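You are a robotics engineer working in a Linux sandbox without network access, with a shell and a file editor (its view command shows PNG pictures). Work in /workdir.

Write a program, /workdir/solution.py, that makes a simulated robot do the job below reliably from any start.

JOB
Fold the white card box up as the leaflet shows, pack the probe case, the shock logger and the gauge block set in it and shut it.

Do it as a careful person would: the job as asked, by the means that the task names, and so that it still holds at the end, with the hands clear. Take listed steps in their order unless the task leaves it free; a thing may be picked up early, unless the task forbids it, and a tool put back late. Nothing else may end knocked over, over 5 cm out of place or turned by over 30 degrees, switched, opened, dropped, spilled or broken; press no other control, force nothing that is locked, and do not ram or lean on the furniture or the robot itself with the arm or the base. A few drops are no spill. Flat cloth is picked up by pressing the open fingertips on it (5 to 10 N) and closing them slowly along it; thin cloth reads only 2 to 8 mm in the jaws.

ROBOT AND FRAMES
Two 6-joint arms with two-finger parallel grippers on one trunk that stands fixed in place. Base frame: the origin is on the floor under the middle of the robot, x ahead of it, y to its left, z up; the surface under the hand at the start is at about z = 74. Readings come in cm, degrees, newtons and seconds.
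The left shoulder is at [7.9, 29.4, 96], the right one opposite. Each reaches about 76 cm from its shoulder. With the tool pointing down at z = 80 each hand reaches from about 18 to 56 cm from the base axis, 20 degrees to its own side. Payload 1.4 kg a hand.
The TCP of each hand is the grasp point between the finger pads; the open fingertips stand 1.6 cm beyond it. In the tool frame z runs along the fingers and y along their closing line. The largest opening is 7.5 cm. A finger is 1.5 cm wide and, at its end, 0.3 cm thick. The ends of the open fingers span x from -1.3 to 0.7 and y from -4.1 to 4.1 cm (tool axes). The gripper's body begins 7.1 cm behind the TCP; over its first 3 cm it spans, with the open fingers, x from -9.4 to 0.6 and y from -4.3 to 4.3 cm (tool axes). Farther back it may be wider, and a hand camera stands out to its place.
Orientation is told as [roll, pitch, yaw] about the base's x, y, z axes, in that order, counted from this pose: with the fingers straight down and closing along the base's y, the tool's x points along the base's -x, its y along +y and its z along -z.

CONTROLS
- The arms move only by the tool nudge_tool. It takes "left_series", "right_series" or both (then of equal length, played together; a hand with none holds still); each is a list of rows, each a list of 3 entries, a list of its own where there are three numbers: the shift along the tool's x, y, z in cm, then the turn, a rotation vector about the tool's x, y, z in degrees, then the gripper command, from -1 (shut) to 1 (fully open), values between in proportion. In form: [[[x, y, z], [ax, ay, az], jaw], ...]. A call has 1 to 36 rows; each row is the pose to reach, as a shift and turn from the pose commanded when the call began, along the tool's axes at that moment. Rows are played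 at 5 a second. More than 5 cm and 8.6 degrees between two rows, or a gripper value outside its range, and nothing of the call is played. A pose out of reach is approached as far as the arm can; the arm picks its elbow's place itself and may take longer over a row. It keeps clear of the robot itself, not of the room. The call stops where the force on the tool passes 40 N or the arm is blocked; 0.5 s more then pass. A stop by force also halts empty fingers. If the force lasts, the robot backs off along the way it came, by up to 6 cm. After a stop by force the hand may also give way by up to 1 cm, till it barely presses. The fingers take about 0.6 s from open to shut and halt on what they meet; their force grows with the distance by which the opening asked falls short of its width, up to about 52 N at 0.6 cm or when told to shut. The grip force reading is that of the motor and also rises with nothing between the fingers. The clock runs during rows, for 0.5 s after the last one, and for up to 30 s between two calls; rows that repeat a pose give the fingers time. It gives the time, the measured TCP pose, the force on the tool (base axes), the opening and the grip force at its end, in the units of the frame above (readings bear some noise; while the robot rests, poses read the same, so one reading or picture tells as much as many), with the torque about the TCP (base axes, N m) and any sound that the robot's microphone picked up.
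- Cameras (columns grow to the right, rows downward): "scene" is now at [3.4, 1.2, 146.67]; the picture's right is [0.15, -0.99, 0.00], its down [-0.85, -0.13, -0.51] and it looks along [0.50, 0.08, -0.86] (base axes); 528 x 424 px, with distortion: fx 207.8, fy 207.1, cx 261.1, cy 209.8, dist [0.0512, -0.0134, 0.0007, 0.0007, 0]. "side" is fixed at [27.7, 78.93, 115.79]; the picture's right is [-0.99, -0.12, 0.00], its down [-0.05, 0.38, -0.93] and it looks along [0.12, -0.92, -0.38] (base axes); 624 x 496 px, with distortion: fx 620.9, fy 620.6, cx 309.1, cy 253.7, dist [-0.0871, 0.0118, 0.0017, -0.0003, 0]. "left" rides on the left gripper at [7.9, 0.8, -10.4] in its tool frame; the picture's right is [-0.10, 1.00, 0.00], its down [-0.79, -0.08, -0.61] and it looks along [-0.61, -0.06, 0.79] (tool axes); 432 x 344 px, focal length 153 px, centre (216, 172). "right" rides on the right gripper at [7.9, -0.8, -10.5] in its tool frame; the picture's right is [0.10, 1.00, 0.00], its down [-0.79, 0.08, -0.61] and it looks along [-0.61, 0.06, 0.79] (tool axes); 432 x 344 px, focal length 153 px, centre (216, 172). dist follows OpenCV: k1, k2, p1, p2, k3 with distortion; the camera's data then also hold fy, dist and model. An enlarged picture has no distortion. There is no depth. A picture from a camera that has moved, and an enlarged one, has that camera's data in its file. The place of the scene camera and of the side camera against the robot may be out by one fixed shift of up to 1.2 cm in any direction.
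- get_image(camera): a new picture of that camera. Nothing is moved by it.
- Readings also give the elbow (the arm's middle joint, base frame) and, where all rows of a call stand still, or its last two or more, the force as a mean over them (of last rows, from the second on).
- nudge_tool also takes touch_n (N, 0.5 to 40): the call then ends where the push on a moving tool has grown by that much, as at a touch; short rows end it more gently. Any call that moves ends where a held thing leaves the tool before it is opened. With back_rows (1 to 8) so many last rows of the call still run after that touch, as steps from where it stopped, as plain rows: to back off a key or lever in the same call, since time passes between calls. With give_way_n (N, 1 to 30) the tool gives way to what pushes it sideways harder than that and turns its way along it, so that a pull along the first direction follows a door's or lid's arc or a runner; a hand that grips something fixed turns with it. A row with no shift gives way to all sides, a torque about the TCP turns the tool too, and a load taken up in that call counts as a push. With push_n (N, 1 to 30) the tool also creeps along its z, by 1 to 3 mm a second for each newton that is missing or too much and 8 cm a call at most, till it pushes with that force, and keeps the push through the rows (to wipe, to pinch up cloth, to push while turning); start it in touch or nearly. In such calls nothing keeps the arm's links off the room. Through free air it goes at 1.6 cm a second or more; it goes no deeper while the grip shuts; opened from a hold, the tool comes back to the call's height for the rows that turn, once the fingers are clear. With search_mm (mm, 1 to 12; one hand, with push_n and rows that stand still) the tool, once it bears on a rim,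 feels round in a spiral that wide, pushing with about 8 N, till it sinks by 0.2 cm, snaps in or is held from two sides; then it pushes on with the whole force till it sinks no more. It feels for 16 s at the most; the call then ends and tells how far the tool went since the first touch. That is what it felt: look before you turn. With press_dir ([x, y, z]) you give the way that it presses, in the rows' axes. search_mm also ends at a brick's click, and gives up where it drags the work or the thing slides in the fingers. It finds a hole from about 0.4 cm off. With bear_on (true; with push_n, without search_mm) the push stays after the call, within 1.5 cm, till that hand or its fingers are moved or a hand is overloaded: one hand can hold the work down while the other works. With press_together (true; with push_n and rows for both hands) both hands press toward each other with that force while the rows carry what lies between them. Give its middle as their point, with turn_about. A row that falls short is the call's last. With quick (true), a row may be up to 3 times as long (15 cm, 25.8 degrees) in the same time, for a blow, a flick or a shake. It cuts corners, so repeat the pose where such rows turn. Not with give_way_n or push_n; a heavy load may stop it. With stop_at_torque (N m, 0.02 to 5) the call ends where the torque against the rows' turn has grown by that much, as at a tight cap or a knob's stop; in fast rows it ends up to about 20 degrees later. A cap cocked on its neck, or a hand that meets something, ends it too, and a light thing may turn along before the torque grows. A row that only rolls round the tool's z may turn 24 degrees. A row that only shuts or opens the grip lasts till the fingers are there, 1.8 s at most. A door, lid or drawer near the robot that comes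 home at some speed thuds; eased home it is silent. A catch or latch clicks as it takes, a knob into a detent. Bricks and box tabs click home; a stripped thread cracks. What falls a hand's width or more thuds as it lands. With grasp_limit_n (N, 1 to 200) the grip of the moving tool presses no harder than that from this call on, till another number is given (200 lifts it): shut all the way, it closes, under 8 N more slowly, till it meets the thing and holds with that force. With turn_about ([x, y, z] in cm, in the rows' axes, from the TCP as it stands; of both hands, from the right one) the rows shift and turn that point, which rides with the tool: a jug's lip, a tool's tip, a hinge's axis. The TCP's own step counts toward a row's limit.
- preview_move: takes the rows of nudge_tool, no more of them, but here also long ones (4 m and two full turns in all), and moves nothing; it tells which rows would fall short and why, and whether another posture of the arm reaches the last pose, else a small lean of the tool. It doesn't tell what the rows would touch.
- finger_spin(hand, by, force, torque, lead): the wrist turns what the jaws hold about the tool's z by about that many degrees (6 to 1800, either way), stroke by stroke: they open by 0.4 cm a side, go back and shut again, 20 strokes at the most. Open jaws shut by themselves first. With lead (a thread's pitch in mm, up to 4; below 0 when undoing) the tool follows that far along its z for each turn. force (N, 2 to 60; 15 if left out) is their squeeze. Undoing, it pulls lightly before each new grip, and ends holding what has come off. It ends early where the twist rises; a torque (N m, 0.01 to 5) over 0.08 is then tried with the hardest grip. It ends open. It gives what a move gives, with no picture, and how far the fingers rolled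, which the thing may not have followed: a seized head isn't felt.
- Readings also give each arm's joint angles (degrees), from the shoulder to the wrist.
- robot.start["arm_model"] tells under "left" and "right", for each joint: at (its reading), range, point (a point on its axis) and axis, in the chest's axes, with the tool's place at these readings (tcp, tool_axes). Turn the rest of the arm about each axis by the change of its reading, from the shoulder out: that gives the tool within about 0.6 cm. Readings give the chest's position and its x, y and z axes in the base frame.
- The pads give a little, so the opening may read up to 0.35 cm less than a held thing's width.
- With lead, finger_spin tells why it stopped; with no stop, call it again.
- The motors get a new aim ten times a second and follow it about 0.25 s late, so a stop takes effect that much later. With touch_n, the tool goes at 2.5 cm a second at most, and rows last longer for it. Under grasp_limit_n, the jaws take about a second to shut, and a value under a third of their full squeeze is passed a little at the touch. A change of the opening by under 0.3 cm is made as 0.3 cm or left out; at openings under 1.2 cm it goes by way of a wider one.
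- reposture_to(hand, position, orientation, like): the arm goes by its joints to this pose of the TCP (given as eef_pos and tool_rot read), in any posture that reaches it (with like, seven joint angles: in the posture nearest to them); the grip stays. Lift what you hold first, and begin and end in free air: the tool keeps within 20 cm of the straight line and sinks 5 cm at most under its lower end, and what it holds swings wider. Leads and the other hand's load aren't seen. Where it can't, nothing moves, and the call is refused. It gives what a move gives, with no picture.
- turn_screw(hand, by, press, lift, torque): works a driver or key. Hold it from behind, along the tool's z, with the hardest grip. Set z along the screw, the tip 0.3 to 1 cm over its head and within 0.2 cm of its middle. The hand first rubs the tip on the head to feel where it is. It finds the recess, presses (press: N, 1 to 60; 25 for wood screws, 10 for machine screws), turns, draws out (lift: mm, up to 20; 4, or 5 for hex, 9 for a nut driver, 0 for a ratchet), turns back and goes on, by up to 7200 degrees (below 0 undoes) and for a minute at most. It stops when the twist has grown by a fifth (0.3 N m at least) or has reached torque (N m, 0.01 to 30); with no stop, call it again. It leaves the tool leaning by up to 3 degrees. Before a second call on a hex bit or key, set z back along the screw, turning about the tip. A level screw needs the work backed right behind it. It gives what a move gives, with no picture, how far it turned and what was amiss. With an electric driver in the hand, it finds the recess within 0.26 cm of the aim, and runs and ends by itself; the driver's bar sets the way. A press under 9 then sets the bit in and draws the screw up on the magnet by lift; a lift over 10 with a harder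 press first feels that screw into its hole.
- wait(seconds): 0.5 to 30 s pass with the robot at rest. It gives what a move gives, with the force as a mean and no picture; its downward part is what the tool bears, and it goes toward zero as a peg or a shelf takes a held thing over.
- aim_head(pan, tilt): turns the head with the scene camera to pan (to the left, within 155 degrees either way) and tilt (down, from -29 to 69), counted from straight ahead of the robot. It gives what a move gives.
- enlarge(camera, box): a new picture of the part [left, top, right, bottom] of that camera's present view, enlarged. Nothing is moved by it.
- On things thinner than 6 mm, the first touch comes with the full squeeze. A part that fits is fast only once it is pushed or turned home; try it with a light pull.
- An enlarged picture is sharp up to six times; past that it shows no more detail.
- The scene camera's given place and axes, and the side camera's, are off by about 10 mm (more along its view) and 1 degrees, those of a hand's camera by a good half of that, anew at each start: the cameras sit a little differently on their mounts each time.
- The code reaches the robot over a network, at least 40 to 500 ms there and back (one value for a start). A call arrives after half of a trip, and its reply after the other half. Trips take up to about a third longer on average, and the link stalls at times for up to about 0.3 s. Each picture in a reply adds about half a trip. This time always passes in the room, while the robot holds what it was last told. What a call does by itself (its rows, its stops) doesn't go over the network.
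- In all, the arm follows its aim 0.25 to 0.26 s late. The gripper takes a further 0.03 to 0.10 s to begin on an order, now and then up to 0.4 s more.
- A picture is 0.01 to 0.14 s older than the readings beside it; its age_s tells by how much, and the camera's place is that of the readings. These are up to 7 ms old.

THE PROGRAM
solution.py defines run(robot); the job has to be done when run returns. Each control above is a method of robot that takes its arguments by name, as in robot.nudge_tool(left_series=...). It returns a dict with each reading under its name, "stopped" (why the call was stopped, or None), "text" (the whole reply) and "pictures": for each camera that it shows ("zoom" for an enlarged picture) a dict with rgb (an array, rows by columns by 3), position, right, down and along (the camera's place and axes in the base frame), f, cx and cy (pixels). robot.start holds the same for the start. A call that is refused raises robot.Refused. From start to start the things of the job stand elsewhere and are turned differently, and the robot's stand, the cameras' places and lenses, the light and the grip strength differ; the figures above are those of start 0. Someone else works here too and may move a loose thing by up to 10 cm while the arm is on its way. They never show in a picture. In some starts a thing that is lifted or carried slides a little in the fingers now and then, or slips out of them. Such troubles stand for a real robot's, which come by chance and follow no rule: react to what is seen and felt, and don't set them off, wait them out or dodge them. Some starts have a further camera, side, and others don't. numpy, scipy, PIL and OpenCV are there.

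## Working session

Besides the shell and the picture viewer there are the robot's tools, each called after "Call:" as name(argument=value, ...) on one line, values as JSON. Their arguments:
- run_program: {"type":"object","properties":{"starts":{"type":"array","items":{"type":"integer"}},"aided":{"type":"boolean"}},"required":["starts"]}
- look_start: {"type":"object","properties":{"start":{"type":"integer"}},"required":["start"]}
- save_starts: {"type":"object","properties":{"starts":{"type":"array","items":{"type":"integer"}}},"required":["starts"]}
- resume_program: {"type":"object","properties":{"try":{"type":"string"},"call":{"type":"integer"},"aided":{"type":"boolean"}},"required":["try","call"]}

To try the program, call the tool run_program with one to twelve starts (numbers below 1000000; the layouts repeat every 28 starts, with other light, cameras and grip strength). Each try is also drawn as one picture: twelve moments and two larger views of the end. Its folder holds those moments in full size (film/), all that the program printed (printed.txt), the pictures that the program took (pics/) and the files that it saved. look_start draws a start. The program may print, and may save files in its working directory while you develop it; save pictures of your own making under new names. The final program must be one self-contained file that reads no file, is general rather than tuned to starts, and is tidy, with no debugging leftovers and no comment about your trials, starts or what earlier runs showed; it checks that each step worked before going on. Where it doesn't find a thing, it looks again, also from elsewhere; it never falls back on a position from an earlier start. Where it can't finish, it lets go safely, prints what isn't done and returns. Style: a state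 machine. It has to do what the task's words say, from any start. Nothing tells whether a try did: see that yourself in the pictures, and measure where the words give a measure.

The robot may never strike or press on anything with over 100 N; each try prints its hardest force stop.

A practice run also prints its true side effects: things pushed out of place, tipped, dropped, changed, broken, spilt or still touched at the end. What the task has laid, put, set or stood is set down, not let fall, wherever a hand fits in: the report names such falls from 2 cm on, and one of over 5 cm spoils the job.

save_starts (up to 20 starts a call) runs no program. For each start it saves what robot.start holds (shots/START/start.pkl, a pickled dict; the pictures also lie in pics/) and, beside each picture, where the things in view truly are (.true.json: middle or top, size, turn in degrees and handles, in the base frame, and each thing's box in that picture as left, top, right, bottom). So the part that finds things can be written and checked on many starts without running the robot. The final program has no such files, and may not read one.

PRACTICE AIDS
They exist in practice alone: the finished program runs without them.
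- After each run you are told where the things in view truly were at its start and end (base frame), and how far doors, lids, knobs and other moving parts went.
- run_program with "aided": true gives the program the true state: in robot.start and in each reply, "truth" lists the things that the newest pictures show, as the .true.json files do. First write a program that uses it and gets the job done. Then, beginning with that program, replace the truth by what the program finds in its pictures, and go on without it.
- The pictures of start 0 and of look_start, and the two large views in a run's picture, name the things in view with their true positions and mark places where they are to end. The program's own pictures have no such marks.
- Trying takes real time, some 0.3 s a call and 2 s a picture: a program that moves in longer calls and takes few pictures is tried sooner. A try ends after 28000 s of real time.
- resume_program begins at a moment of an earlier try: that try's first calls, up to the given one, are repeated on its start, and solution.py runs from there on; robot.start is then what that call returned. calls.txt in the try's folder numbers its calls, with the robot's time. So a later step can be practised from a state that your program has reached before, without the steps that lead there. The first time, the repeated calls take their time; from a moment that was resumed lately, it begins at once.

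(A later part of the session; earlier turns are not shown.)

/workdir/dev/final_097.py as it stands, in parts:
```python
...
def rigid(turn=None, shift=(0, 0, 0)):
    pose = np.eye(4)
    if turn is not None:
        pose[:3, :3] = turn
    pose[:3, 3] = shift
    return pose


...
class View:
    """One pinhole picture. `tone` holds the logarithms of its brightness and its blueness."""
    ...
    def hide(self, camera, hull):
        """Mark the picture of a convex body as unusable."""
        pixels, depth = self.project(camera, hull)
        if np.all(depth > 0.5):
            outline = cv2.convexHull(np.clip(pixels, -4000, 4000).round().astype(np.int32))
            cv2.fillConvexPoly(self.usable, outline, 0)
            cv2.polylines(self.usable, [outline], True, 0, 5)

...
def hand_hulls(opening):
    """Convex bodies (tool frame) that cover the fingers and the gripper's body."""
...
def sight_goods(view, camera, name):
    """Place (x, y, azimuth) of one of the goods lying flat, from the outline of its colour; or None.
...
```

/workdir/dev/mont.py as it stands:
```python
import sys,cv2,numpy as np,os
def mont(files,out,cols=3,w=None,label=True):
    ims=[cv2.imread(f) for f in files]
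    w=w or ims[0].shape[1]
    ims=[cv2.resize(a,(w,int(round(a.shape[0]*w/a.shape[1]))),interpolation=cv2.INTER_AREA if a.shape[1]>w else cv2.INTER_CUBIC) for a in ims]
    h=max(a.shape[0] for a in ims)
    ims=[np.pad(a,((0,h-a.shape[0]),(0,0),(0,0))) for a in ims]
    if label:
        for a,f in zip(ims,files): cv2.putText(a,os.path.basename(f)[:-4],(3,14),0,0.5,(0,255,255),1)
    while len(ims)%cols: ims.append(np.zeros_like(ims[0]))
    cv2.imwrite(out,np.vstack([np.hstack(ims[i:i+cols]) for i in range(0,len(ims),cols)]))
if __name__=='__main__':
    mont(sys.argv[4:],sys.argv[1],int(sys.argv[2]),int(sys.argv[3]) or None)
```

View /tmp/a.png

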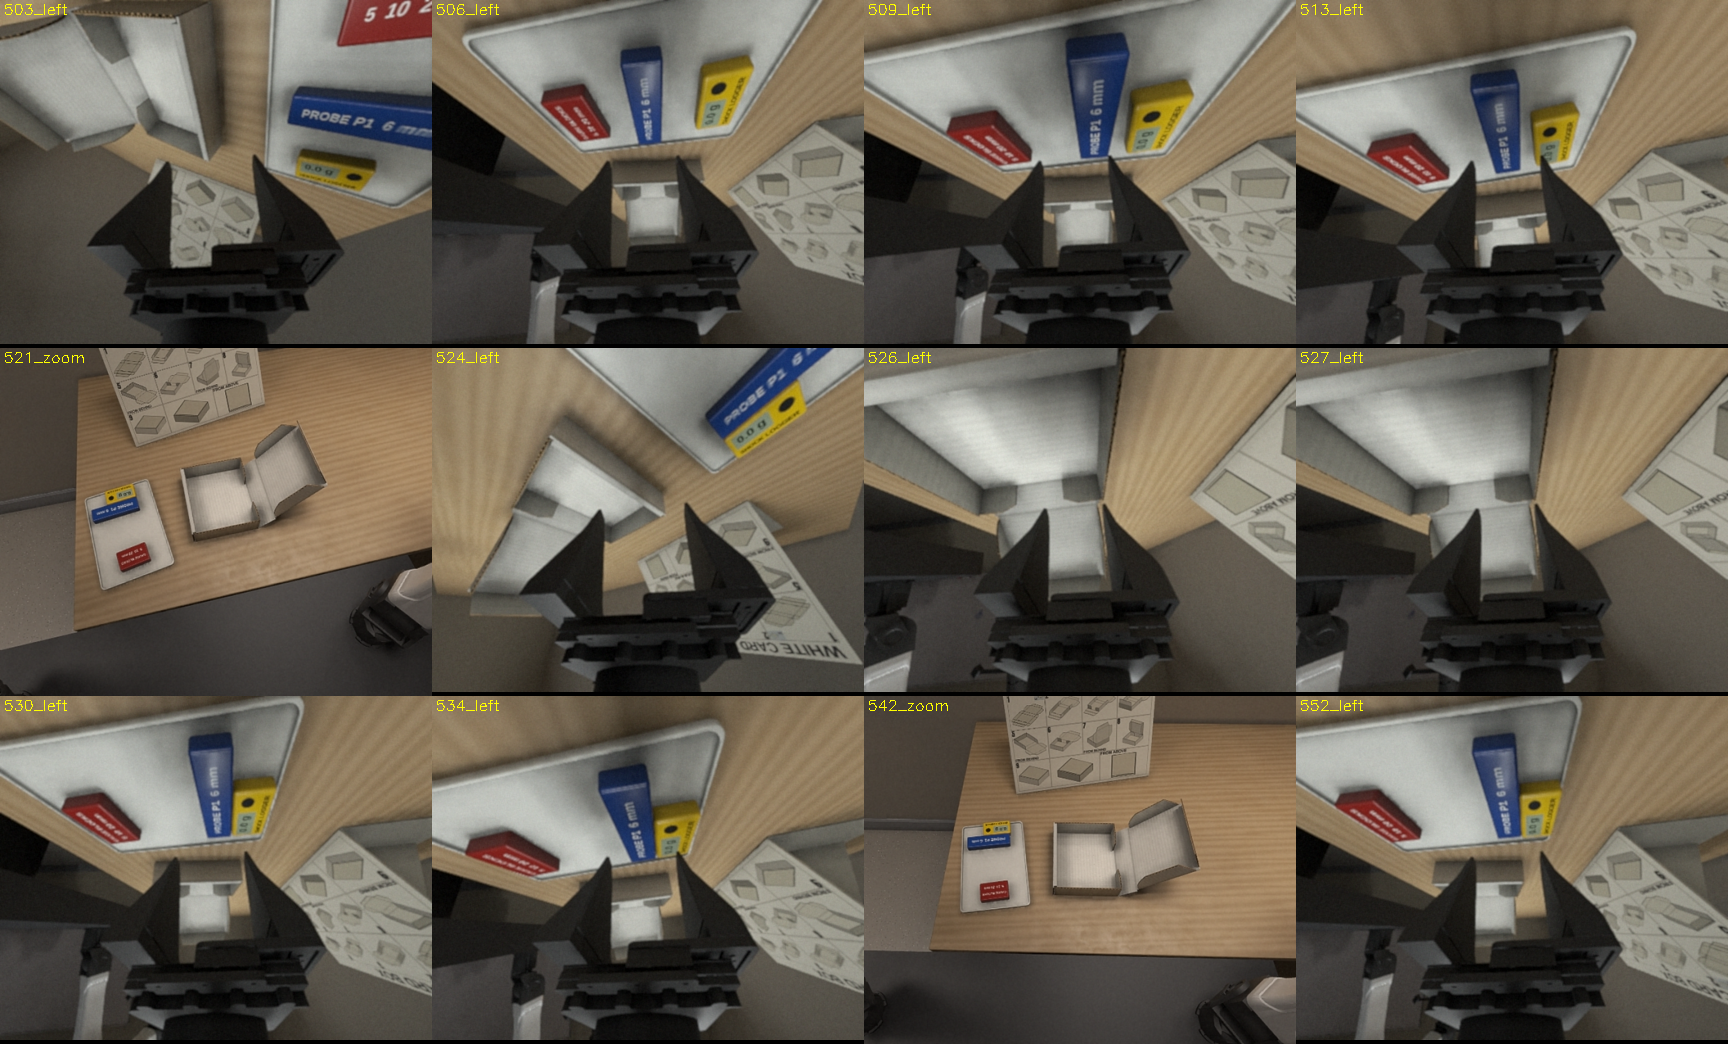

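```bash
cd /workdir && cat runs/098_start134/pics/506_left.json | head -c 900; echo; cat > /tmp/g.py <<'EOF'
import sys,json,cv2,numpy as np
sys.path.insert(0,'/workdir')
import importlib.util
sp=importlib.util.spec_from_file_location('S','/workdir/dev/final_097.py'); S=importlib.util.module_from_spec(sp); sp.loader.exec_module(S)
np.set_printoptions(precision=1,suppress=True,linewidth=200)
def load(p):
    d=json.load(open(p+'.json')); d['rgb']=cv2.imread(p+'.png')[...,::-1]; return d
P='/workdir/runs/098_start134/pics/'
m=None
for n in ['004_zoom','503_left','506_left','509_left','513_left','521_zoom','530_left','534_left','542_zoom','552_left','556_left','574_left','578_left']:
    v=S.View(load(P+n))
    if 'left' in n:
        for h in S.hand_hulls(6): v.hide(S.rigid(np.array([[-0.10,1,0],[-0.79,-0.08,-0.61],[-0.61,-0.06,0.79]]).T,(7.9,0.8,-10.4)),h)
    print(n,v.reported[:3,3],v.reported[:3,2].round(2)*100,[ (k[:5],S.sight_goods(v,v.reported,k)) for k in S.GOODS])
EOF
OMP_NUM_THREADS=1 python3 /tmp/g.py | sed 's/array//g'
```

```text
{"position": [38.09, 26.92, 88.31], "right": [0.9987, 0.0491, -0.0083], "down": [0.0255, -0.361, 0.9322], "along": [0.0427, -0.9313, -0.3618], "f": 152.6, "cx": 216.0, "cy": 172.0, "age_s": 0.039}
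004_zoom [  3.7  -0.7 146.9] [ 53.  -5. -85.] [('gauge', ([ 31.7,  13. , 100.4])), ('shock', ([ 47. ,  15.6, 100.9])), ('probe', ([39.4, 14.3, 95.7]))]
503_left [30.3  9.2 92.4] [ 81. -36. -47.] [('gauge', None), ('shock', ([ 46.8,  14.3, 101.2])), ('probe', ([39. , 13.3, 97.7]))]
506_left [38.1 26.9 88.3] [  4. -93. -36.] [('gauge', ([ 30.4,  11.2, 100.4])), ('shock', ([ 46.1,  14.6, 107.4])), ('probe', ([38.5, 13.1, 97.1]))]
509_left [39.2 26.3 84.5] [  3. -93. -36.] [('gauge', ([ 30.2,  11. , 102.6])), ('shock', ([ 46.2,  14.5, 107.1])), ('probe', ([40.9, 15.3, 97.7]))]
513_left [40.3 27.1 86. ] [  9. -87. -49.] [('gauge', ([ 30.3,  11. , 100.5])), ('shock', ([ 46.2,  14.5, 104.7])), ('probe', ([40.8, 15.3, 96.2]))]
521_zoom [  3.5  -1.7 146.9] [ 52. -11. -85.] [('gauge', ([ 31.7,  13.1, 100.1])), ('shock', ([49.5, 15.4, 90.4])), ('probe', ([44.9, 16.8, 96.6]))]
530_left [43.5 28.4 88.1] [  5. -93. -35.] [('gauge', ([ 29.6,  10.5, 102.9])), ('shock', ([48.3, 13.8, 98.4])), ('probe', ([44.1, 15.2, 97.7]))]
534_left [44.1 28.4 84.5] [  7. -93. -35.] [('gauge', ([ 29.5,  10.4, 104.5])), ('shock', ([48.5, 13.8, 99.5])), ('probe', ([44.2, 15.2, 97.1]))]
542_zoom [  3.7   0.3 146.9] [ 53.   2. -85.] [('gauge', ([32.9, 13.1, 98.7])), ('shock', ([51.9, 14.7, 92.1])), ('probe', ([47.3, 16.3, 96.7]))]
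552_left [46.5 28.1 88.3] [  6. -93. -36.] [('gauge', ([ 30.5,  10.5, 100. ])), ('shock', ([50.5, 13.2, 99.3])), ('probe', ([46.2, 14.9, 98.5]))]
556_left [46.2 28.4 84.4] [  5. -93. -36.] [('gauge', ([ 30.3,  10.3, 102.5])), ('shock', ([ 50.9,  13.3, 101.1])), ('probe', ([46.5, 15. , 98.5]))]
574_left [47.7 27.9 88. ] [  5. -93. -36.] [('gauge', ([31.4, 10.6, 98.8])), ('shock', ([51.8, 12.9, 98.1])), ('probe', ([47.5, 14.7, 97.9]))]
578_left [47.9 28.  84.9] [  4. -93. -35.] [('gauge', ([ 31.1,  10.4, 101.3])), ('shock', ([52.1, 12.9, 99.6])), ('probe', ([47.7, 14.8, 98. ]))]
```

```bash
cd /workdir; P=runs/098_start131/pics; ls $P | sort -V | grep png | sed 's/.png//' | tr '\n' ' ' | cut -c900-; ls -d runs/*_start{19,47,75,103} 2>/dev/null; grep -h "place " $(ls -d runs/*_start{19,47,75,103} 2>/dev/null | tail -1)/log.txt | cut -c1-110
```

```text
ght 393_right 397_right 400_right 402_right 404_right 423_left 427_scene 428_zoom 430_right 432_right 436_right 438_right 440_right 444_right 446_right 448_right 451_right 469_left 475_left 481_scene 482_zoom 484_right 486_right 490_right 492_right 496_right 499_right 501_right 506_left 508_left 514_left 518_scene 519_zoom 521_right 
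runs/081_start19
runs/091_start47
runs/096_start103
22 #15 place side+: [ 35.  -22.1 111.3] 35.2 -> [ 40.   -25.   111.27] 31.5
22 #15 place side-: [ 35.  -22.1 111.3] 27.2 -> [ 36.   -26.   111.27] 21.0
22 #15 place side-: [ 35.  -22.1 111.3] 27.2 -> [ 36.   -26.   111.27] 21.0
42 #22 place side-: [ 36.6 -24.5 110.9] 21.1 -> [ 38.   -26.   110.87] 21.1
168 #80 place side+: [ 36.5 -25.2 108.8] 34.7 -> [ 41. -19.  81.] 3.7
187 #88 place side+: [ 41.3 -18.8  81.1] 3.6 -> [ 41. -19.  81.] 3.7
304 #141 place front ear+: [ 40.6 -18.3  81.3] 5.8 -> [ 40. -19.  84.] 5.2
351 #155 place front ear-: [ 40.5 -18.4  80.6] 106.0 -> [ 31. -20.  78.] 4.1
373 #163 place front ear-: [ 30.6 -20.1  77.2] 4.1 -> [ 31. -20.  78.] 4.1
426 #180 place top: [ 31.  -19.8  76.3] 15.2 -> [ 43. -19.  78.] 2.5
440 #187 place top: [ 42.9 -18.7  77.5] 2.8 -> [ 43. -19.  78.] 2.5
538 #232 place front: [ 42.3 -20.1  78.1] 114.5 -> [ 38. -20.  84.] 8.1
552 #238 place front: [ 38.1 -20.1  83.8] 8.3 -> [ 38. -20.  84.] 8.1
678 #312 place back ear+: [ 37.8 -20.   83.7] 16.7 -> [ 42. -12.  90.] 1.9
697 #320 place back ear+: [ 41.8 -12.4  88.5] 1.9 -> [ 42. -12.  90.] 1.9
739 #331 place back ear-: [ 42.1 -12.8  88.1] 2.2 -> [ 40. -12.  90.] 0.5
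777 #340 place wing+: [ 42.1 -12.8  88.4] 2.3 -> [ 40. -11.  90.] 0.5
905 #396 place wing-: [ 41.9 -13.   87.9] 2.2 -> [ 40. -11.  90.] 0.5
1000 #438 place flap: [ 41.8 -13.5  89.6] 2.6 -> [ 40. -12.  90.] 0.5
1061 #465 place lid: [ 42.4 -13.2  89.4] 103.5 -> [ 40. -11.  90.] 0.6
1084 #474 place lid: [ 40.  -11.4  88.5] 1.6 -> [ 40. -12.  90.] 0.6
```

View /workdir/runs/098_start131/film.png

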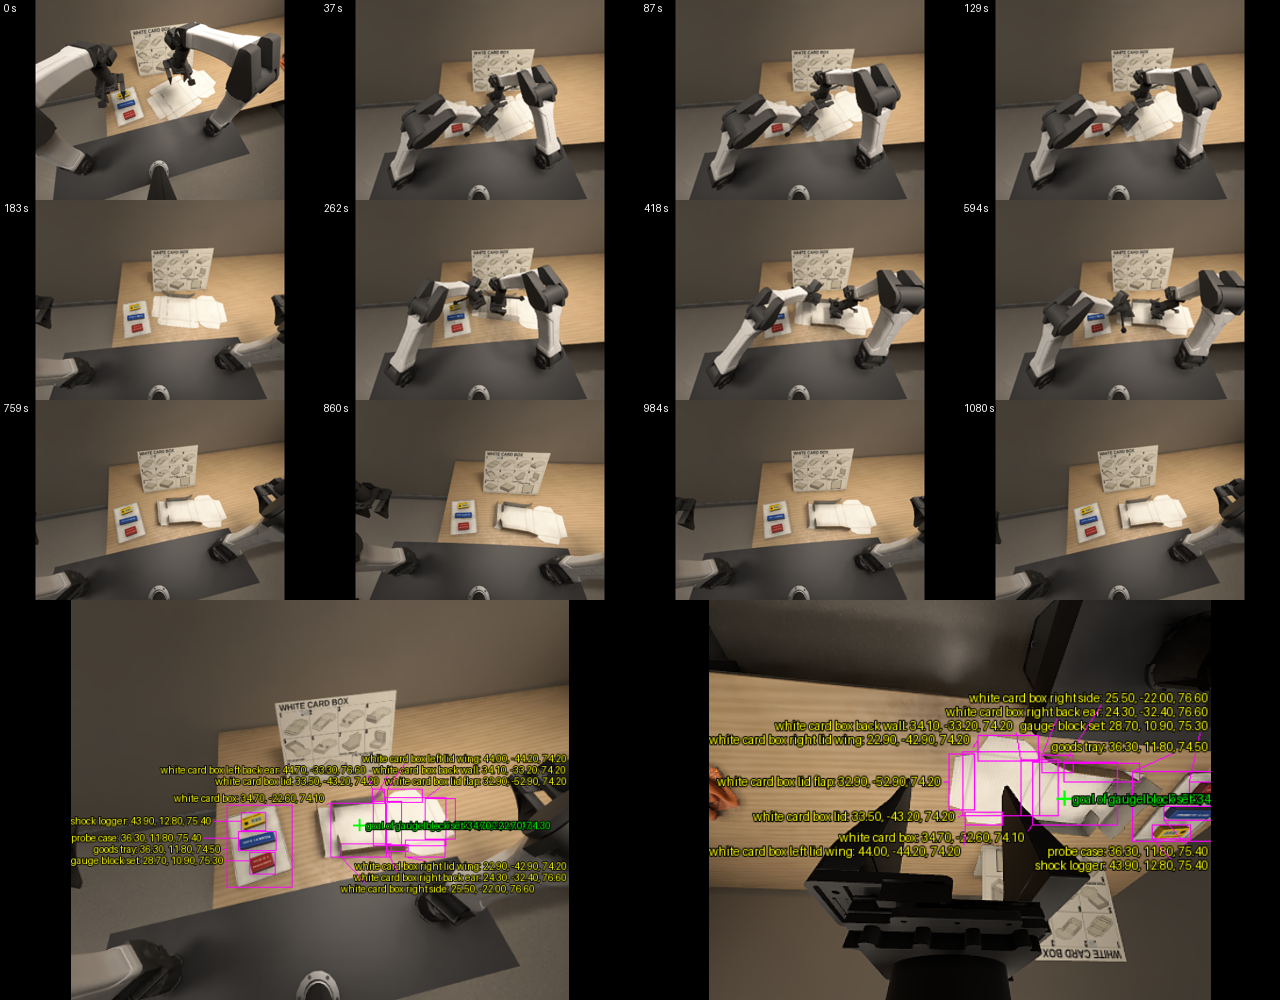

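```bash
cd /workdir && P=runs/098_start131/pics; ls $P | sort -V | grep png | sed 's/.png//' | awk -F_ '$1>175 && $1<400' | tr '\n' ' '; echo; grep -A12 "== checkpoint raise_front_wall" runs/096_start103/log.txt | cut -c1-170; grep -B1 -A3 "lifted:" runs/096_start103/log.txt | head -8| cut -c1-200
```

```text
176_left 182_left 185_left 190_left 194_right 199_right 202_right 204_right 209_left 211_left 217_left 220_left 226_left 230_right 232_right 239_right 242_right 249_right 251_right 257_right 259_right 266_right 268_right 272_right 274_right 279_right 281_right 283_right 287_left 302_left 306_right 308_right 315_right 318_right 324_right 326_right 331_right 333_right 337_right 339_right 342_right 346_left 361_left 378_left 382_scene 383_zoom 385_right 387_right 391_right 393_right 397_right 
== checkpoint raise_front_wall call 232 t 538 real 772
538 #232 place front: [ 42.3 -20.1  78.1] 114.5 -> [ 38. -20.  84.] 8.1
544 #234 look r m0.87 box 41.2 -20.8 y77 t0 (+0.9 +0.7 +1)| T=21 s+=85 fe+=90 be+=-13 s-=90 fe-=92 be-=-36(-32)
552 #238 look r m0.90 box 37.0 -20.8 y82 t0 (+1.1 +0.7 +2)| T=21 s+=89 fe+=90 be+=-13 s-=90 fe-=92 be-=-36(-32)
552 #238 place front: [ 38.1 -20.1  83.8] 8.3 -> [ 38. -20.  84.] 8.1
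554 #240 look r m0.88 box 37.0 -20.8 y82 t0 (+1.0 +0.7 +2)| T=21 s+=89 fe+=90 be+=-13 s-=90 fe-=92 be-=-36(-32)
562 #244 look r m0.90 box 36.9 -20.8 y82 t0 (+0.9 +0.7 +2)| T=21 s+=89 fe+=90 be+=-13 s-=90 fe-=92 be-=-36(-32)
565 #246 look r m0.87 box 36.9 -20.8 y82 t0 (+0.8 +0.6 +1)| T=21 s+=89 fe+=90 be+=-13 s-=90 fe-=92 be-=-36(-32)
573 #250 look r m0.83 box 36.9 -20.8 y82 t0 (+0.8 +0.6 +1)| T=21 s+=88 fe+=90 be+=-13 s-=90 fe-=92 be-=-36(-32)
576 #251 lag [-0.2 -0.5  0.7 -0.2 -0.2 -0. ]
577 #253 look r m0.88 box 36.9 -20.8 y82 t0 (+0.9 +0.6 +1)| T=21? s+=88 fe+=90 be+=-13 s-=90 fe-=92 be-=-36
579 #255 look r m0.76 box 36.9 -20.8 y82 t0 (+0.8 +0.6 +1)| T=21? s+=88 fe+=90 be+=-13 s-=90 fe-=92 be-=-36
588 #258 look l m0.90 box 36.9 -20.8 y82 t0 (+0.7 +0.9 +2)| T=21 s+=88 fe+=90 be+=-13 s-=90 fe-=92? be-=-36
588 #258 look l m0.90 box 36.9 -20.8 y82 t0 (+0.7 +0.9 +2)| T=21 s+=88 fe+=90 be+=-13 s-=90 fe-=92? be-=-36
601 #267 lifted: l [5.6 2.1 5.6] [5.6 2.1 5.6] w0.0 g41 F[2 1 6] r [-4.7  2.7  0.5] [-4.5 -3.4  0.5] w6.0 g0 F[-2  1 21]  F=91(0) T=80(21) I=8(0) s+=89 fe+=92 be+=-13 s-=90 fe-=92 be-=-36
607 #270 lag [-0.1 -0.8  0.2 -0.2  0.4 -0.3]
609 #274 tell [0.72 0.38 0.43]: l [20.   2.8  8.1] [13.5  2.6 11.9] w7.5 g0 F[0 0 0] r [-4.7  2.7  0.5] [-4.5 -3.3  0.5] w6.0 g0 F[-1  2 21]  F=50(0) T=43(21) s+=88 fe+=91 be+=-13 s-=90 fe-=92 be-=-36
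   told box 37.0 -20.8 y82 t0 (+0.8 +0.8 +2)| F=50 T=43 I=2(5) s+=88 fe+=91 be+=-13 s-=90 fe-=92 be-=-36
--
1107 #484 look r m0.80 box 39.6 -12.4 y87 t0 (+0.5 +0.7 +1)| F=90 T=82 I=97(92) fl=73 s+=90 fe+=90? be+=89 w+=92 s-=90 fe-=90 be-=90 w-=97?
1115 #487 lid lifted: l [ 2.6 -3.   0.2] [2.5 3.  0.2] w6.0 g0 F[ 1  1 18] r [-21.5   2.   15.2] [-21.8   2.   15.3] w0.2 g23 F[-2  0  0]  F=90 T=82 I=97(92) L=13(0) fl=69 s+=90 fe+=90? be+=89 w+=92 s
```

```bash
cd /workdir && P=runs/098_start131/pics; python3 dev/mont.py /tmp/a.png 4 432 $P/{266,283}_right.png $P/{287,302}_left.png $P/{308,326,333,342}_right.png $P/{346,361,378}_left.png $P/383_zoom.png
```

```text
(no output)
```

View /tmp/a.png

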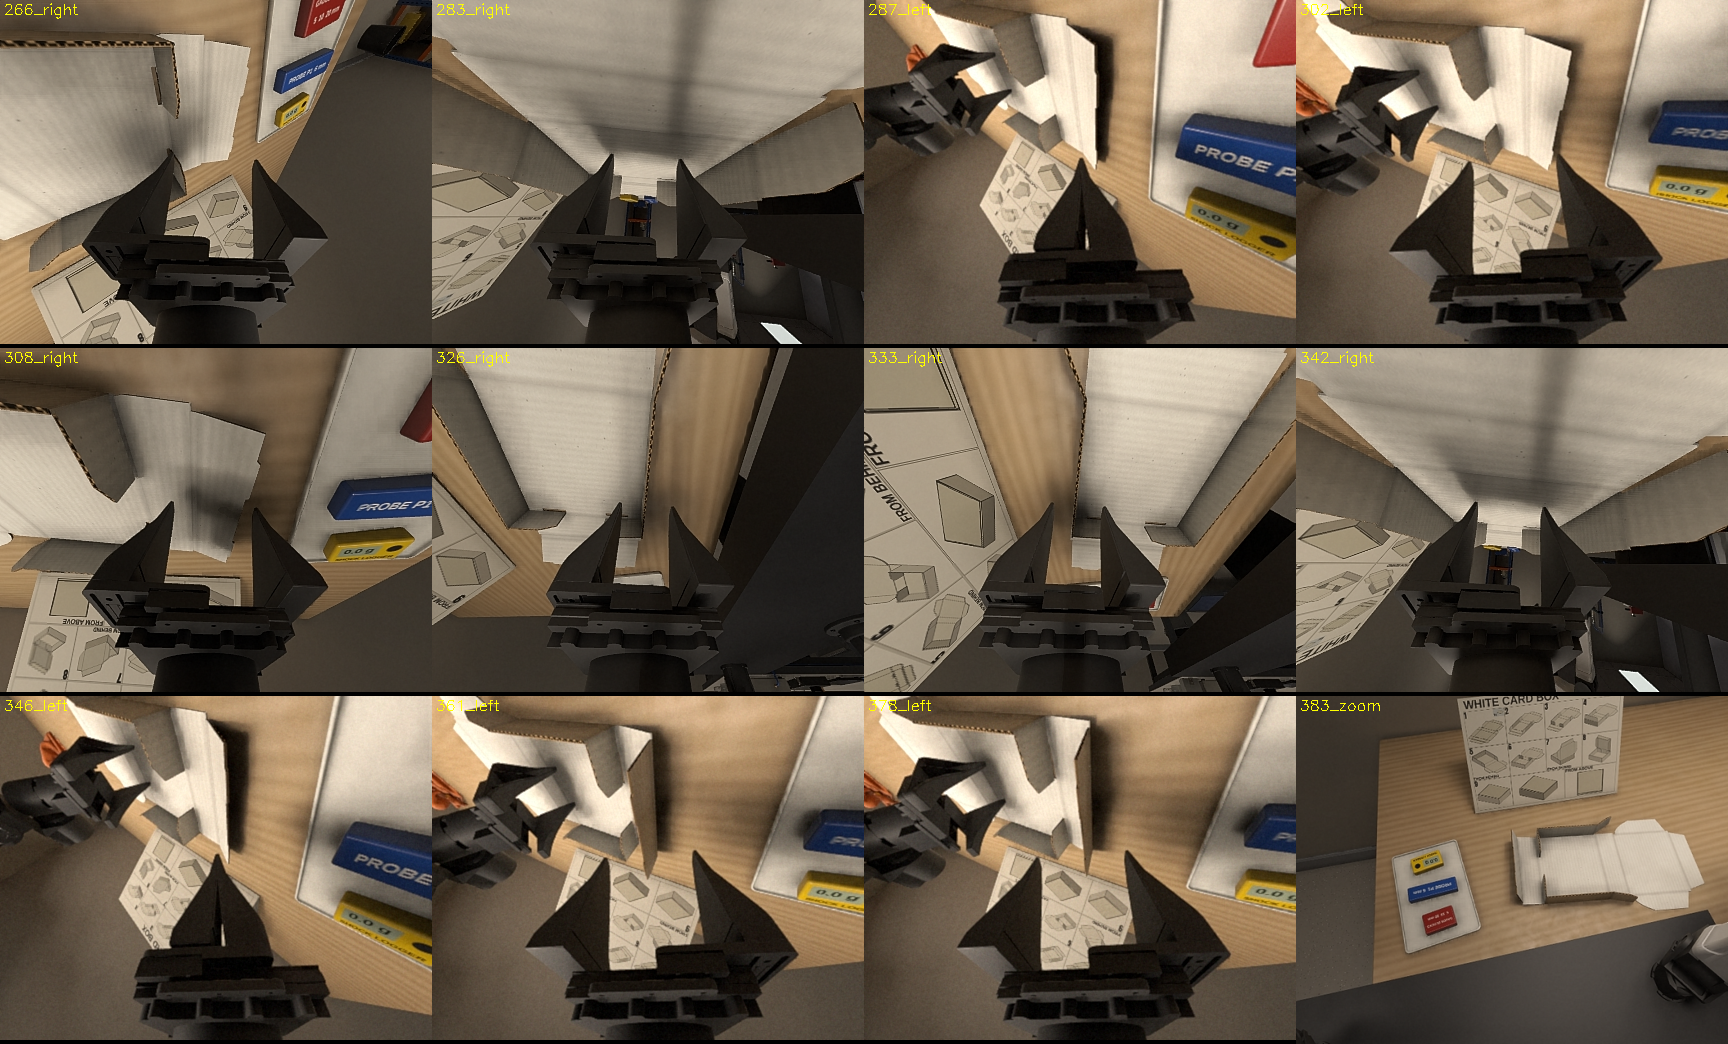

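```bash
cd /workdir; awk '$2>572 && $2<735' runs/098_start131/calls.txt | sed 's/ s nudge_tool//; s/ s get_image/ IMG/; s/ s wait/ w/' | tr '\n' ';'; echo; python3 - <<'EOF'
import json
for n in ('287_left','302_left','346_left','361_left'):
    print(n,json.load(open('/workdir/runs/098_start131/pics/%s.json'%n))['position'])
EOF
ls shots | head -40 | tr '\n' ' '
```

```text
243 576.1;244 577.2 w;245 577.4 IMG;246 578.7;247 579.9 w;248 582.6;249 584.2;250 585.7;251 587.2;252 588.7;253 590.0;254 591.1;255 593.7 w;256 595.8;257 597.3;258 598.5 w;259 598.7 IMG;260 603.3;261 607.4;262 612.0;263 612.2 IMG;264 614.7;265 614.9 IMG;266 618.6;267 622.8;268 625.3;269 627.2;270 628.4 w;271 628.5 IMG;272 631.2;273 632.4 w;274 632.6 IMG;275 635.5;276 639.0;277 641.5;278 643.2;279 644.3 w;280 644.5 IMG;281 650.4;282 650.5 IMG;283 654.2;284 656.5;285 658.6;286 658.8 IMG;287 661.7;288 661.8 IMG;289 665.3;290 667.6;291 669.7;292 669.9 IMG;293 672.7;294 672.9 IMG;295 674.5;296 675.7 w;297 675.9 IMG;298 679.5;299 684.2;300 685.4 w;301 685.5 IMG;302 686.8;303 688.0 w;304 690.9;305 692.4;306 694.0;307 695.5;308 697.0;309 698.3;310 699.4;311 702.0 w;312 704.1;313 706.0;314 707.2 w;315 707.4 IMG;316 713.8;317 715.7;318 719.1;319 721.0;320 722.9;321 724.9;322 726.4;323 727.6;324 729.1;325 730.6;326 734.5;
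287_left [26.38, 7.54, 87.84]
302_left [24.69, 1.39, 91.85]
346_left [25.28, 5.54, 88.43]
361_left [23.88, -0.78, 91.96]
0 1 10 11 12 13 14 15 16 17 18 19 2 20 21 22 23 24 25 26 27 3 4 5 6 7 8 9 
```

Call:
save_starts(starts=[131,134])

```text
shots/131: start.pkl, pics/000_scene.true.json, pics/000_right.true.json, pics/000_left.true.json, pics/000_side.true.json
shots/134: start.pkl, pics/000_scene.true.json, pics/000_right.true.json, pics/000_left.true.json, pics/000_side.true.json
```

```bash
cd /workdir && cat > solution.py <<'EOF'
def run(robot):
    s=robot.start
    print([l for l in s['text'].split('\n') if l.startswith(('left_eef','left_wrist','right_wrist','left_joint')) or 'stop' in l or 'reach' in l])
    r=robot.get_image(camera='left')
    robot.enlarge(camera='left',box=[116,60,316,220])
    robot.enlarge(camera='side',box=[150,120,470,376]) if 'side' in r['text'] else None
EOF
```

```text
(no output)
```

Call:
resume_program(try="098_start131", call=248, aided=true)

```text
start 131: the program ran to its end; ended at 583 s after 2 calls; force stops 1, the hardest at 40 N; side effects: cal box is still touched; cal box inner is still touched; picture: runs/100_start131/film.png
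truly, at the start (base frame, cm): white card box middle [34.5, -22.2, 74.1], turned -162.0 degrees; probe case middle [36.3, 11.8, 75.4], turned 94.0 degrees; white card box inside top [34.6, -22.3, 74.3], turned -162.0 degrees; shock logger middle [43.9, 12.8, 75.4], turned 101.0 degrees; gauge block set middle [28.7, 10.9, 75.3], turned 99.0 degrees; goods tray middle [36.3, 11.8, 74.5], turned 97.0 degrees; white card box front wall middle [31.3, -12.1, 74.1], turned to -0.0 degrees (shut 90.0, open 0.0); white card box wall top middle [30.5, -9.4, 74.1], turned to -0.0 degrees (shut 90.0, open 0.0); white card box right side middle [23.5, -25.7, 74.1], turned to 0.0 degrees (shut 90.0, open 0.0); white card box left side middle [45.6, -18.7, 74.1], turned to 0.0 degrees (shut 90.0, open 0.0); white card box back wall middle [37.8, -32.3, 74.1], turned to -0.0 degrees (shut 90.0, open 0.0); white card box inner wall middle [29.6, -6.8, 74.1], turned to 0.0 degrees (shut 90.0, open 0.0); white card box right front ear middle [20.2, -15.5, 74.1], turned to -0.0 degrees (shut 90.0, open 0.0); white card box left front ear middle [42.3, -8.4, 74.1], turned to -0.0 degrees (shut 90.0, open 0.0); white card box right back ear middle [26.7, -35.8, 74.1], turned to 0.0 degrees (shut 90.0, open 0.0); white card box left back ear middle [48.8, -28.7, 74.1], turned to 0.0 degrees (shut 90.0, open 0.0)
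truly, at the end (base frame, cm): white card box middle [36.4, -20.8, 74.1], turned 172.0 degrees; probe case middle [36.3, 11.8, 75.4], turned 94.0 degrees; white card box inside top [36.4, -20.9, 74.3], turned 172.0 degrees; shock logger middle [43.9, 12.8, 75.4], turned 101.0 degrees; gauge block set middle [28.7, 10.9, 75.3], turned 99.0 degrees; white card box inner wall middle [38.7, -5.0, 75.4], turned to 1.6 degrees (shut 90.0, open 0.0); white card box back wall middle [34.9, -31.3, 74.1], turned to 0.2 degrees (shut 90.0, open 0.0); white card box wall top middle [38.4, -7.5, 74.3], turned to 23.2 degrees (shut 90.0, open 0.0); white card box front wall middle [38.0, -10.2, 74.1], turned to -0.1 degrees (shut 90.0, open 0.0); white card box right back ear middle [25.2, -29.7, 76.6], turned to -13.1 degrees (shut 90.0, open 0.0); white card box right side middle [27.3, -19.4, 76.6], turned to 88.4 degrees (shut 90.0, open 0.0); white card box left side middle [45.5, -22.1, 76.6], turned to 90.4 degrees (shut 90.0, open 0.0); white card box left back ear middle [45.5, -32.3, 76.6], turned to -32.8 degrees (shut 90.0, open 0.0); white card box right front ear middle [31.4, -12.1, 76.7], turned to 89.6 degrees (shut 90.0, open 0.0); goods tray middle [36.3, 11.8, 74.5], turned 97.0 degrees; white card box left front ear middle [43.7, -14.0, 76.6], turned to 91.4 degrees (shut 90.0, open 0.0)
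truly, parts that move: white card box front wall turns from 90 (shut) to 0 (open) degrees: -0 at the start, -3.3 to 0.5 on the way, -0.1 at the end; white card box wall top turns from 90 (shut) to 0 (open) degrees: -0 at the start, -0.3 to 46.6 on the way, 23.2 at the end; white card box right side turns from 90 (shut) to 0 (open) degrees: 0 at the start, 0 to 148.7 on the way, 88.4 at the end; white card box left side turns from 90 (shut) to 0 (open) degrees: 0 at the start, 0 to 158.2 on the way, 90.4 at the end; white card box back wall turns from 90 (shut) to 0 (open) degrees: -0 at the start, -0.7 to 0.9 on the way, 0.2 at the end; white card box inner wall turns from 90 (shut) to 0 (open) degrees: 0 at the start, -1.2 to 14.1 on the way, 1.6 at the end; white card box right front ear turns from 90 (shut) to 0 (open) degrees: -0 at the start, -29.2 to 155 on the way, 89.6 at the end; white card box left front ear turns from 90 (shut) to 0 (open) degrees: -0 at the start, -61.5 to 154.3 on the way, 91.4 at the end
['left_eef_pos: [36.94, -3.02, 78.64]', 'left_wrist_force: [1.4, 8.5, 2.3]', 'left_joint angles: [35.2, 36.0, 0.0, 124.8, -25.3, 68.6, 48.0]', 'right_wrist_force: [0.5, -1.2, 20.8]', 'stops so far: 4, the hardest at 40 N']
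```

Call:
resume_program(try="098_start131", call=307, aided=true)

```text
start 131: the program ran to its end; ended at 696 s after 2 calls; force stops 0; side effects: cal box is still touched; cal box inner is still touched; picture: runs/101_start131/film.png
truly, at the start (base frame, cm): white card box middle [34.5, -22.2, 74.1], turned -162.0 degrees; probe case middle [36.3, 11.8, 75.4], turned 94.0 degrees; white card box inside top [34.6, -22.3, 74.3], turned -162.0 degrees; shock logger middle [43.9, 12.8, 75.4], turned 101.0 degrees; gauge block set middle [28.7, 10.9, 75.3], turned 99.0 degrees; goods tray middle [36.3, 11.8, 74.5], turned 97.0 degrees; white card box front wall middle [31.3, -12.1, 74.1], turned to -0.0 degrees (shut 90.0, open 0.0); white card box wall top middle [30.5, -9.4, 74.1], turned to -0.0 degrees (shut 90.0, open 0.0); white card box right side middle [23.5, -25.7, 74.1], turned to 0.0 degrees (shut 90.0, open 0.0); white card box left side middle [45.6, -18.7, 74.1], turned to 0.0 degrees (shut 90.0, open 0.0); white card box back wall middle [37.8, -32.3, 74.1], turned to -0.0 degrees (shut 90.0, open 0.0); white card box inner wall middle [29.6, -6.8, 74.1], turned to 0.0 degrees (shut 90.0, open 0.0); white card box right front ear middle [20.2, -15.5, 74.1], turned to -0.0 degrees (shut 90.0, open 0.0); white card box left front ear middle [42.3, -8.4, 74.1], turned to -0.0 degrees (shut 90.0, open 0.0); white card box right back ear middle [26.7, -35.8, 74.1], turned to 0.0 degrees (shut 90.0, open 0.0); white card box left back ear middle [48.8, -28.7, 74.1], turned to 0.0 degrees (shut 90.0, open 0.0)
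truly, at the end (base frame, cm): white card box middle [36.3, -22.7, 74.1], turned 173.0 degrees; probe case middle [36.3, 11.8, 75.4], turned 94.0 degrees; white card box inside top [36.3, -22.8, 74.3], turned 173.0 degrees; gauge block set middle [28.7, 10.9, 75.3], turned 99.0 degrees; white card box inner wall middle [37.7, -11.8, 79.7], turned to 10.0 degrees (shut 90.0, open 0.0); white card box back wall middle [34.9, -33.2, 74.1], turned to 0.2 degrees (shut 90.0, open 0.0); white card box wall top middle [37.8, -10.6, 77.2], turned to 73.8 degrees (shut 90.0, open 0.0); white card box right front ear middle [31.0, -13.9, 76.7], turned to 86.7 degrees (shut 90.0, open 0.0); white card box front wall middle [37.6, -12.5, 75.5], turned to 33.7 degrees (shut 90.0, open 0.0); white card box right back ear middle [25.2, -31.8, 76.6], turned to -13.0 degrees (shut 90.0, open 0.0); white card box right side middle [27.1, -21.5, 76.6], turned to 88.4 degrees (shut 90.0, open 0.0); white card box left side middle [45.3, -23.8, 76.6], turned to 90.8 degrees (shut 90.0, open 0.0); white card box left back ear middle [45.5, -34.0, 76.6], turned to -32.8 degrees (shut 90.0, open 0.0); white card box left front ear middle [43.4, -15.7, 76.6], turned to 91.1 degrees (shut 90.0, open 0.0); white card box lid middle [33.7, -43.2, 74.2], turned to -0.1 degrees (shut 90.0, open 0.0); white card box right lid wing middle [23.1, -42.2, 74.2], turned to 0.1 degrees (shut 90.0, open 0.0)
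truly, parts that move: white card box front wall turns from 90 (shut) to 0 (open) degrees: -0 at the start, -0.1 to 33.7 on the way, 33.7 at the end; white card box wall top turns from 90 (shut) to 0 (open) degrees: -0 at the start, -0 to 73.8 on the way, 73.8 at the end; white card box right side turns from 90 (shut) to 0 (open) degrees: 0 at the start, 0 to 90.5 on the way, 88.4 at the end; white card box left side turns from 90 (shut) to 0 (open) degrees: 0 at the start, 0 to 90.8 on the way, 90.8 at the end; white card box back wall turns from 90 (shut) to 0 (open) degrees: -0 at the start, -0.1 to 0.2 on the way, 0.2 at the end; white card box inner wall turns from 90 (shut) to 0 (open) degrees: 0 at the start, -0.5 to 11.6 on the way, 10 at the end; white card box right front ear turns from 90 (shut) to 0 (open) degrees: -0 at the start, -0 to 90.4 on the way, 86.7 at the end; white card box left front ear turns from 90 (shut) to 0 (open) degrees: -0 at the start, -0 to 91.4 on the way, 91.1 at the end
['left_eef_pos: [33.87, -12.38, 83.85]', 'left_wrist_force: [-0.6, 4.1, 1.1]', 'left_joint angles: [47.7, 33.6, 0.0, 113.3, -14.7, 75.2, 57.9]', 'right_wrist_force: [1.2, -1.7, 20.9]', 'stops so far: 4, the hardest at 40 N']
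```

```bash
cd /workdir && cp dev/final_097.py solution.py; python3 - <<'EOF'
import pickle,numpy as np
s=pickle.load(open('/workdir/shots/131/start.pkl','rb'))
print(s['arm_model']['left']['range'])
EOF
P=runs/100_start131/pics; Q=runs/101_start131/pics; ls $P | tail -4; python3 dev/mont.py /tmp/a.png 4 432 $(ls $P/*left.png | sort -V| tail -1) $(ls $P/*zoom.png | sort -V| tail -1) $(ls $Q/*left.png | sort -V| tail -1) $(ls $Q/*zoom.png | sort -V| tail -1)
```

```text
[[-148.0, 173.0], [-88.0, 118.0], [0.0, 0.0], [2.0, 175.0], [-88.0, 88.0], [2.0, 178.0], [-118.0, 118.0]]
293_left.json
293_left.png
294_zoom.json
294_zoom.png
```

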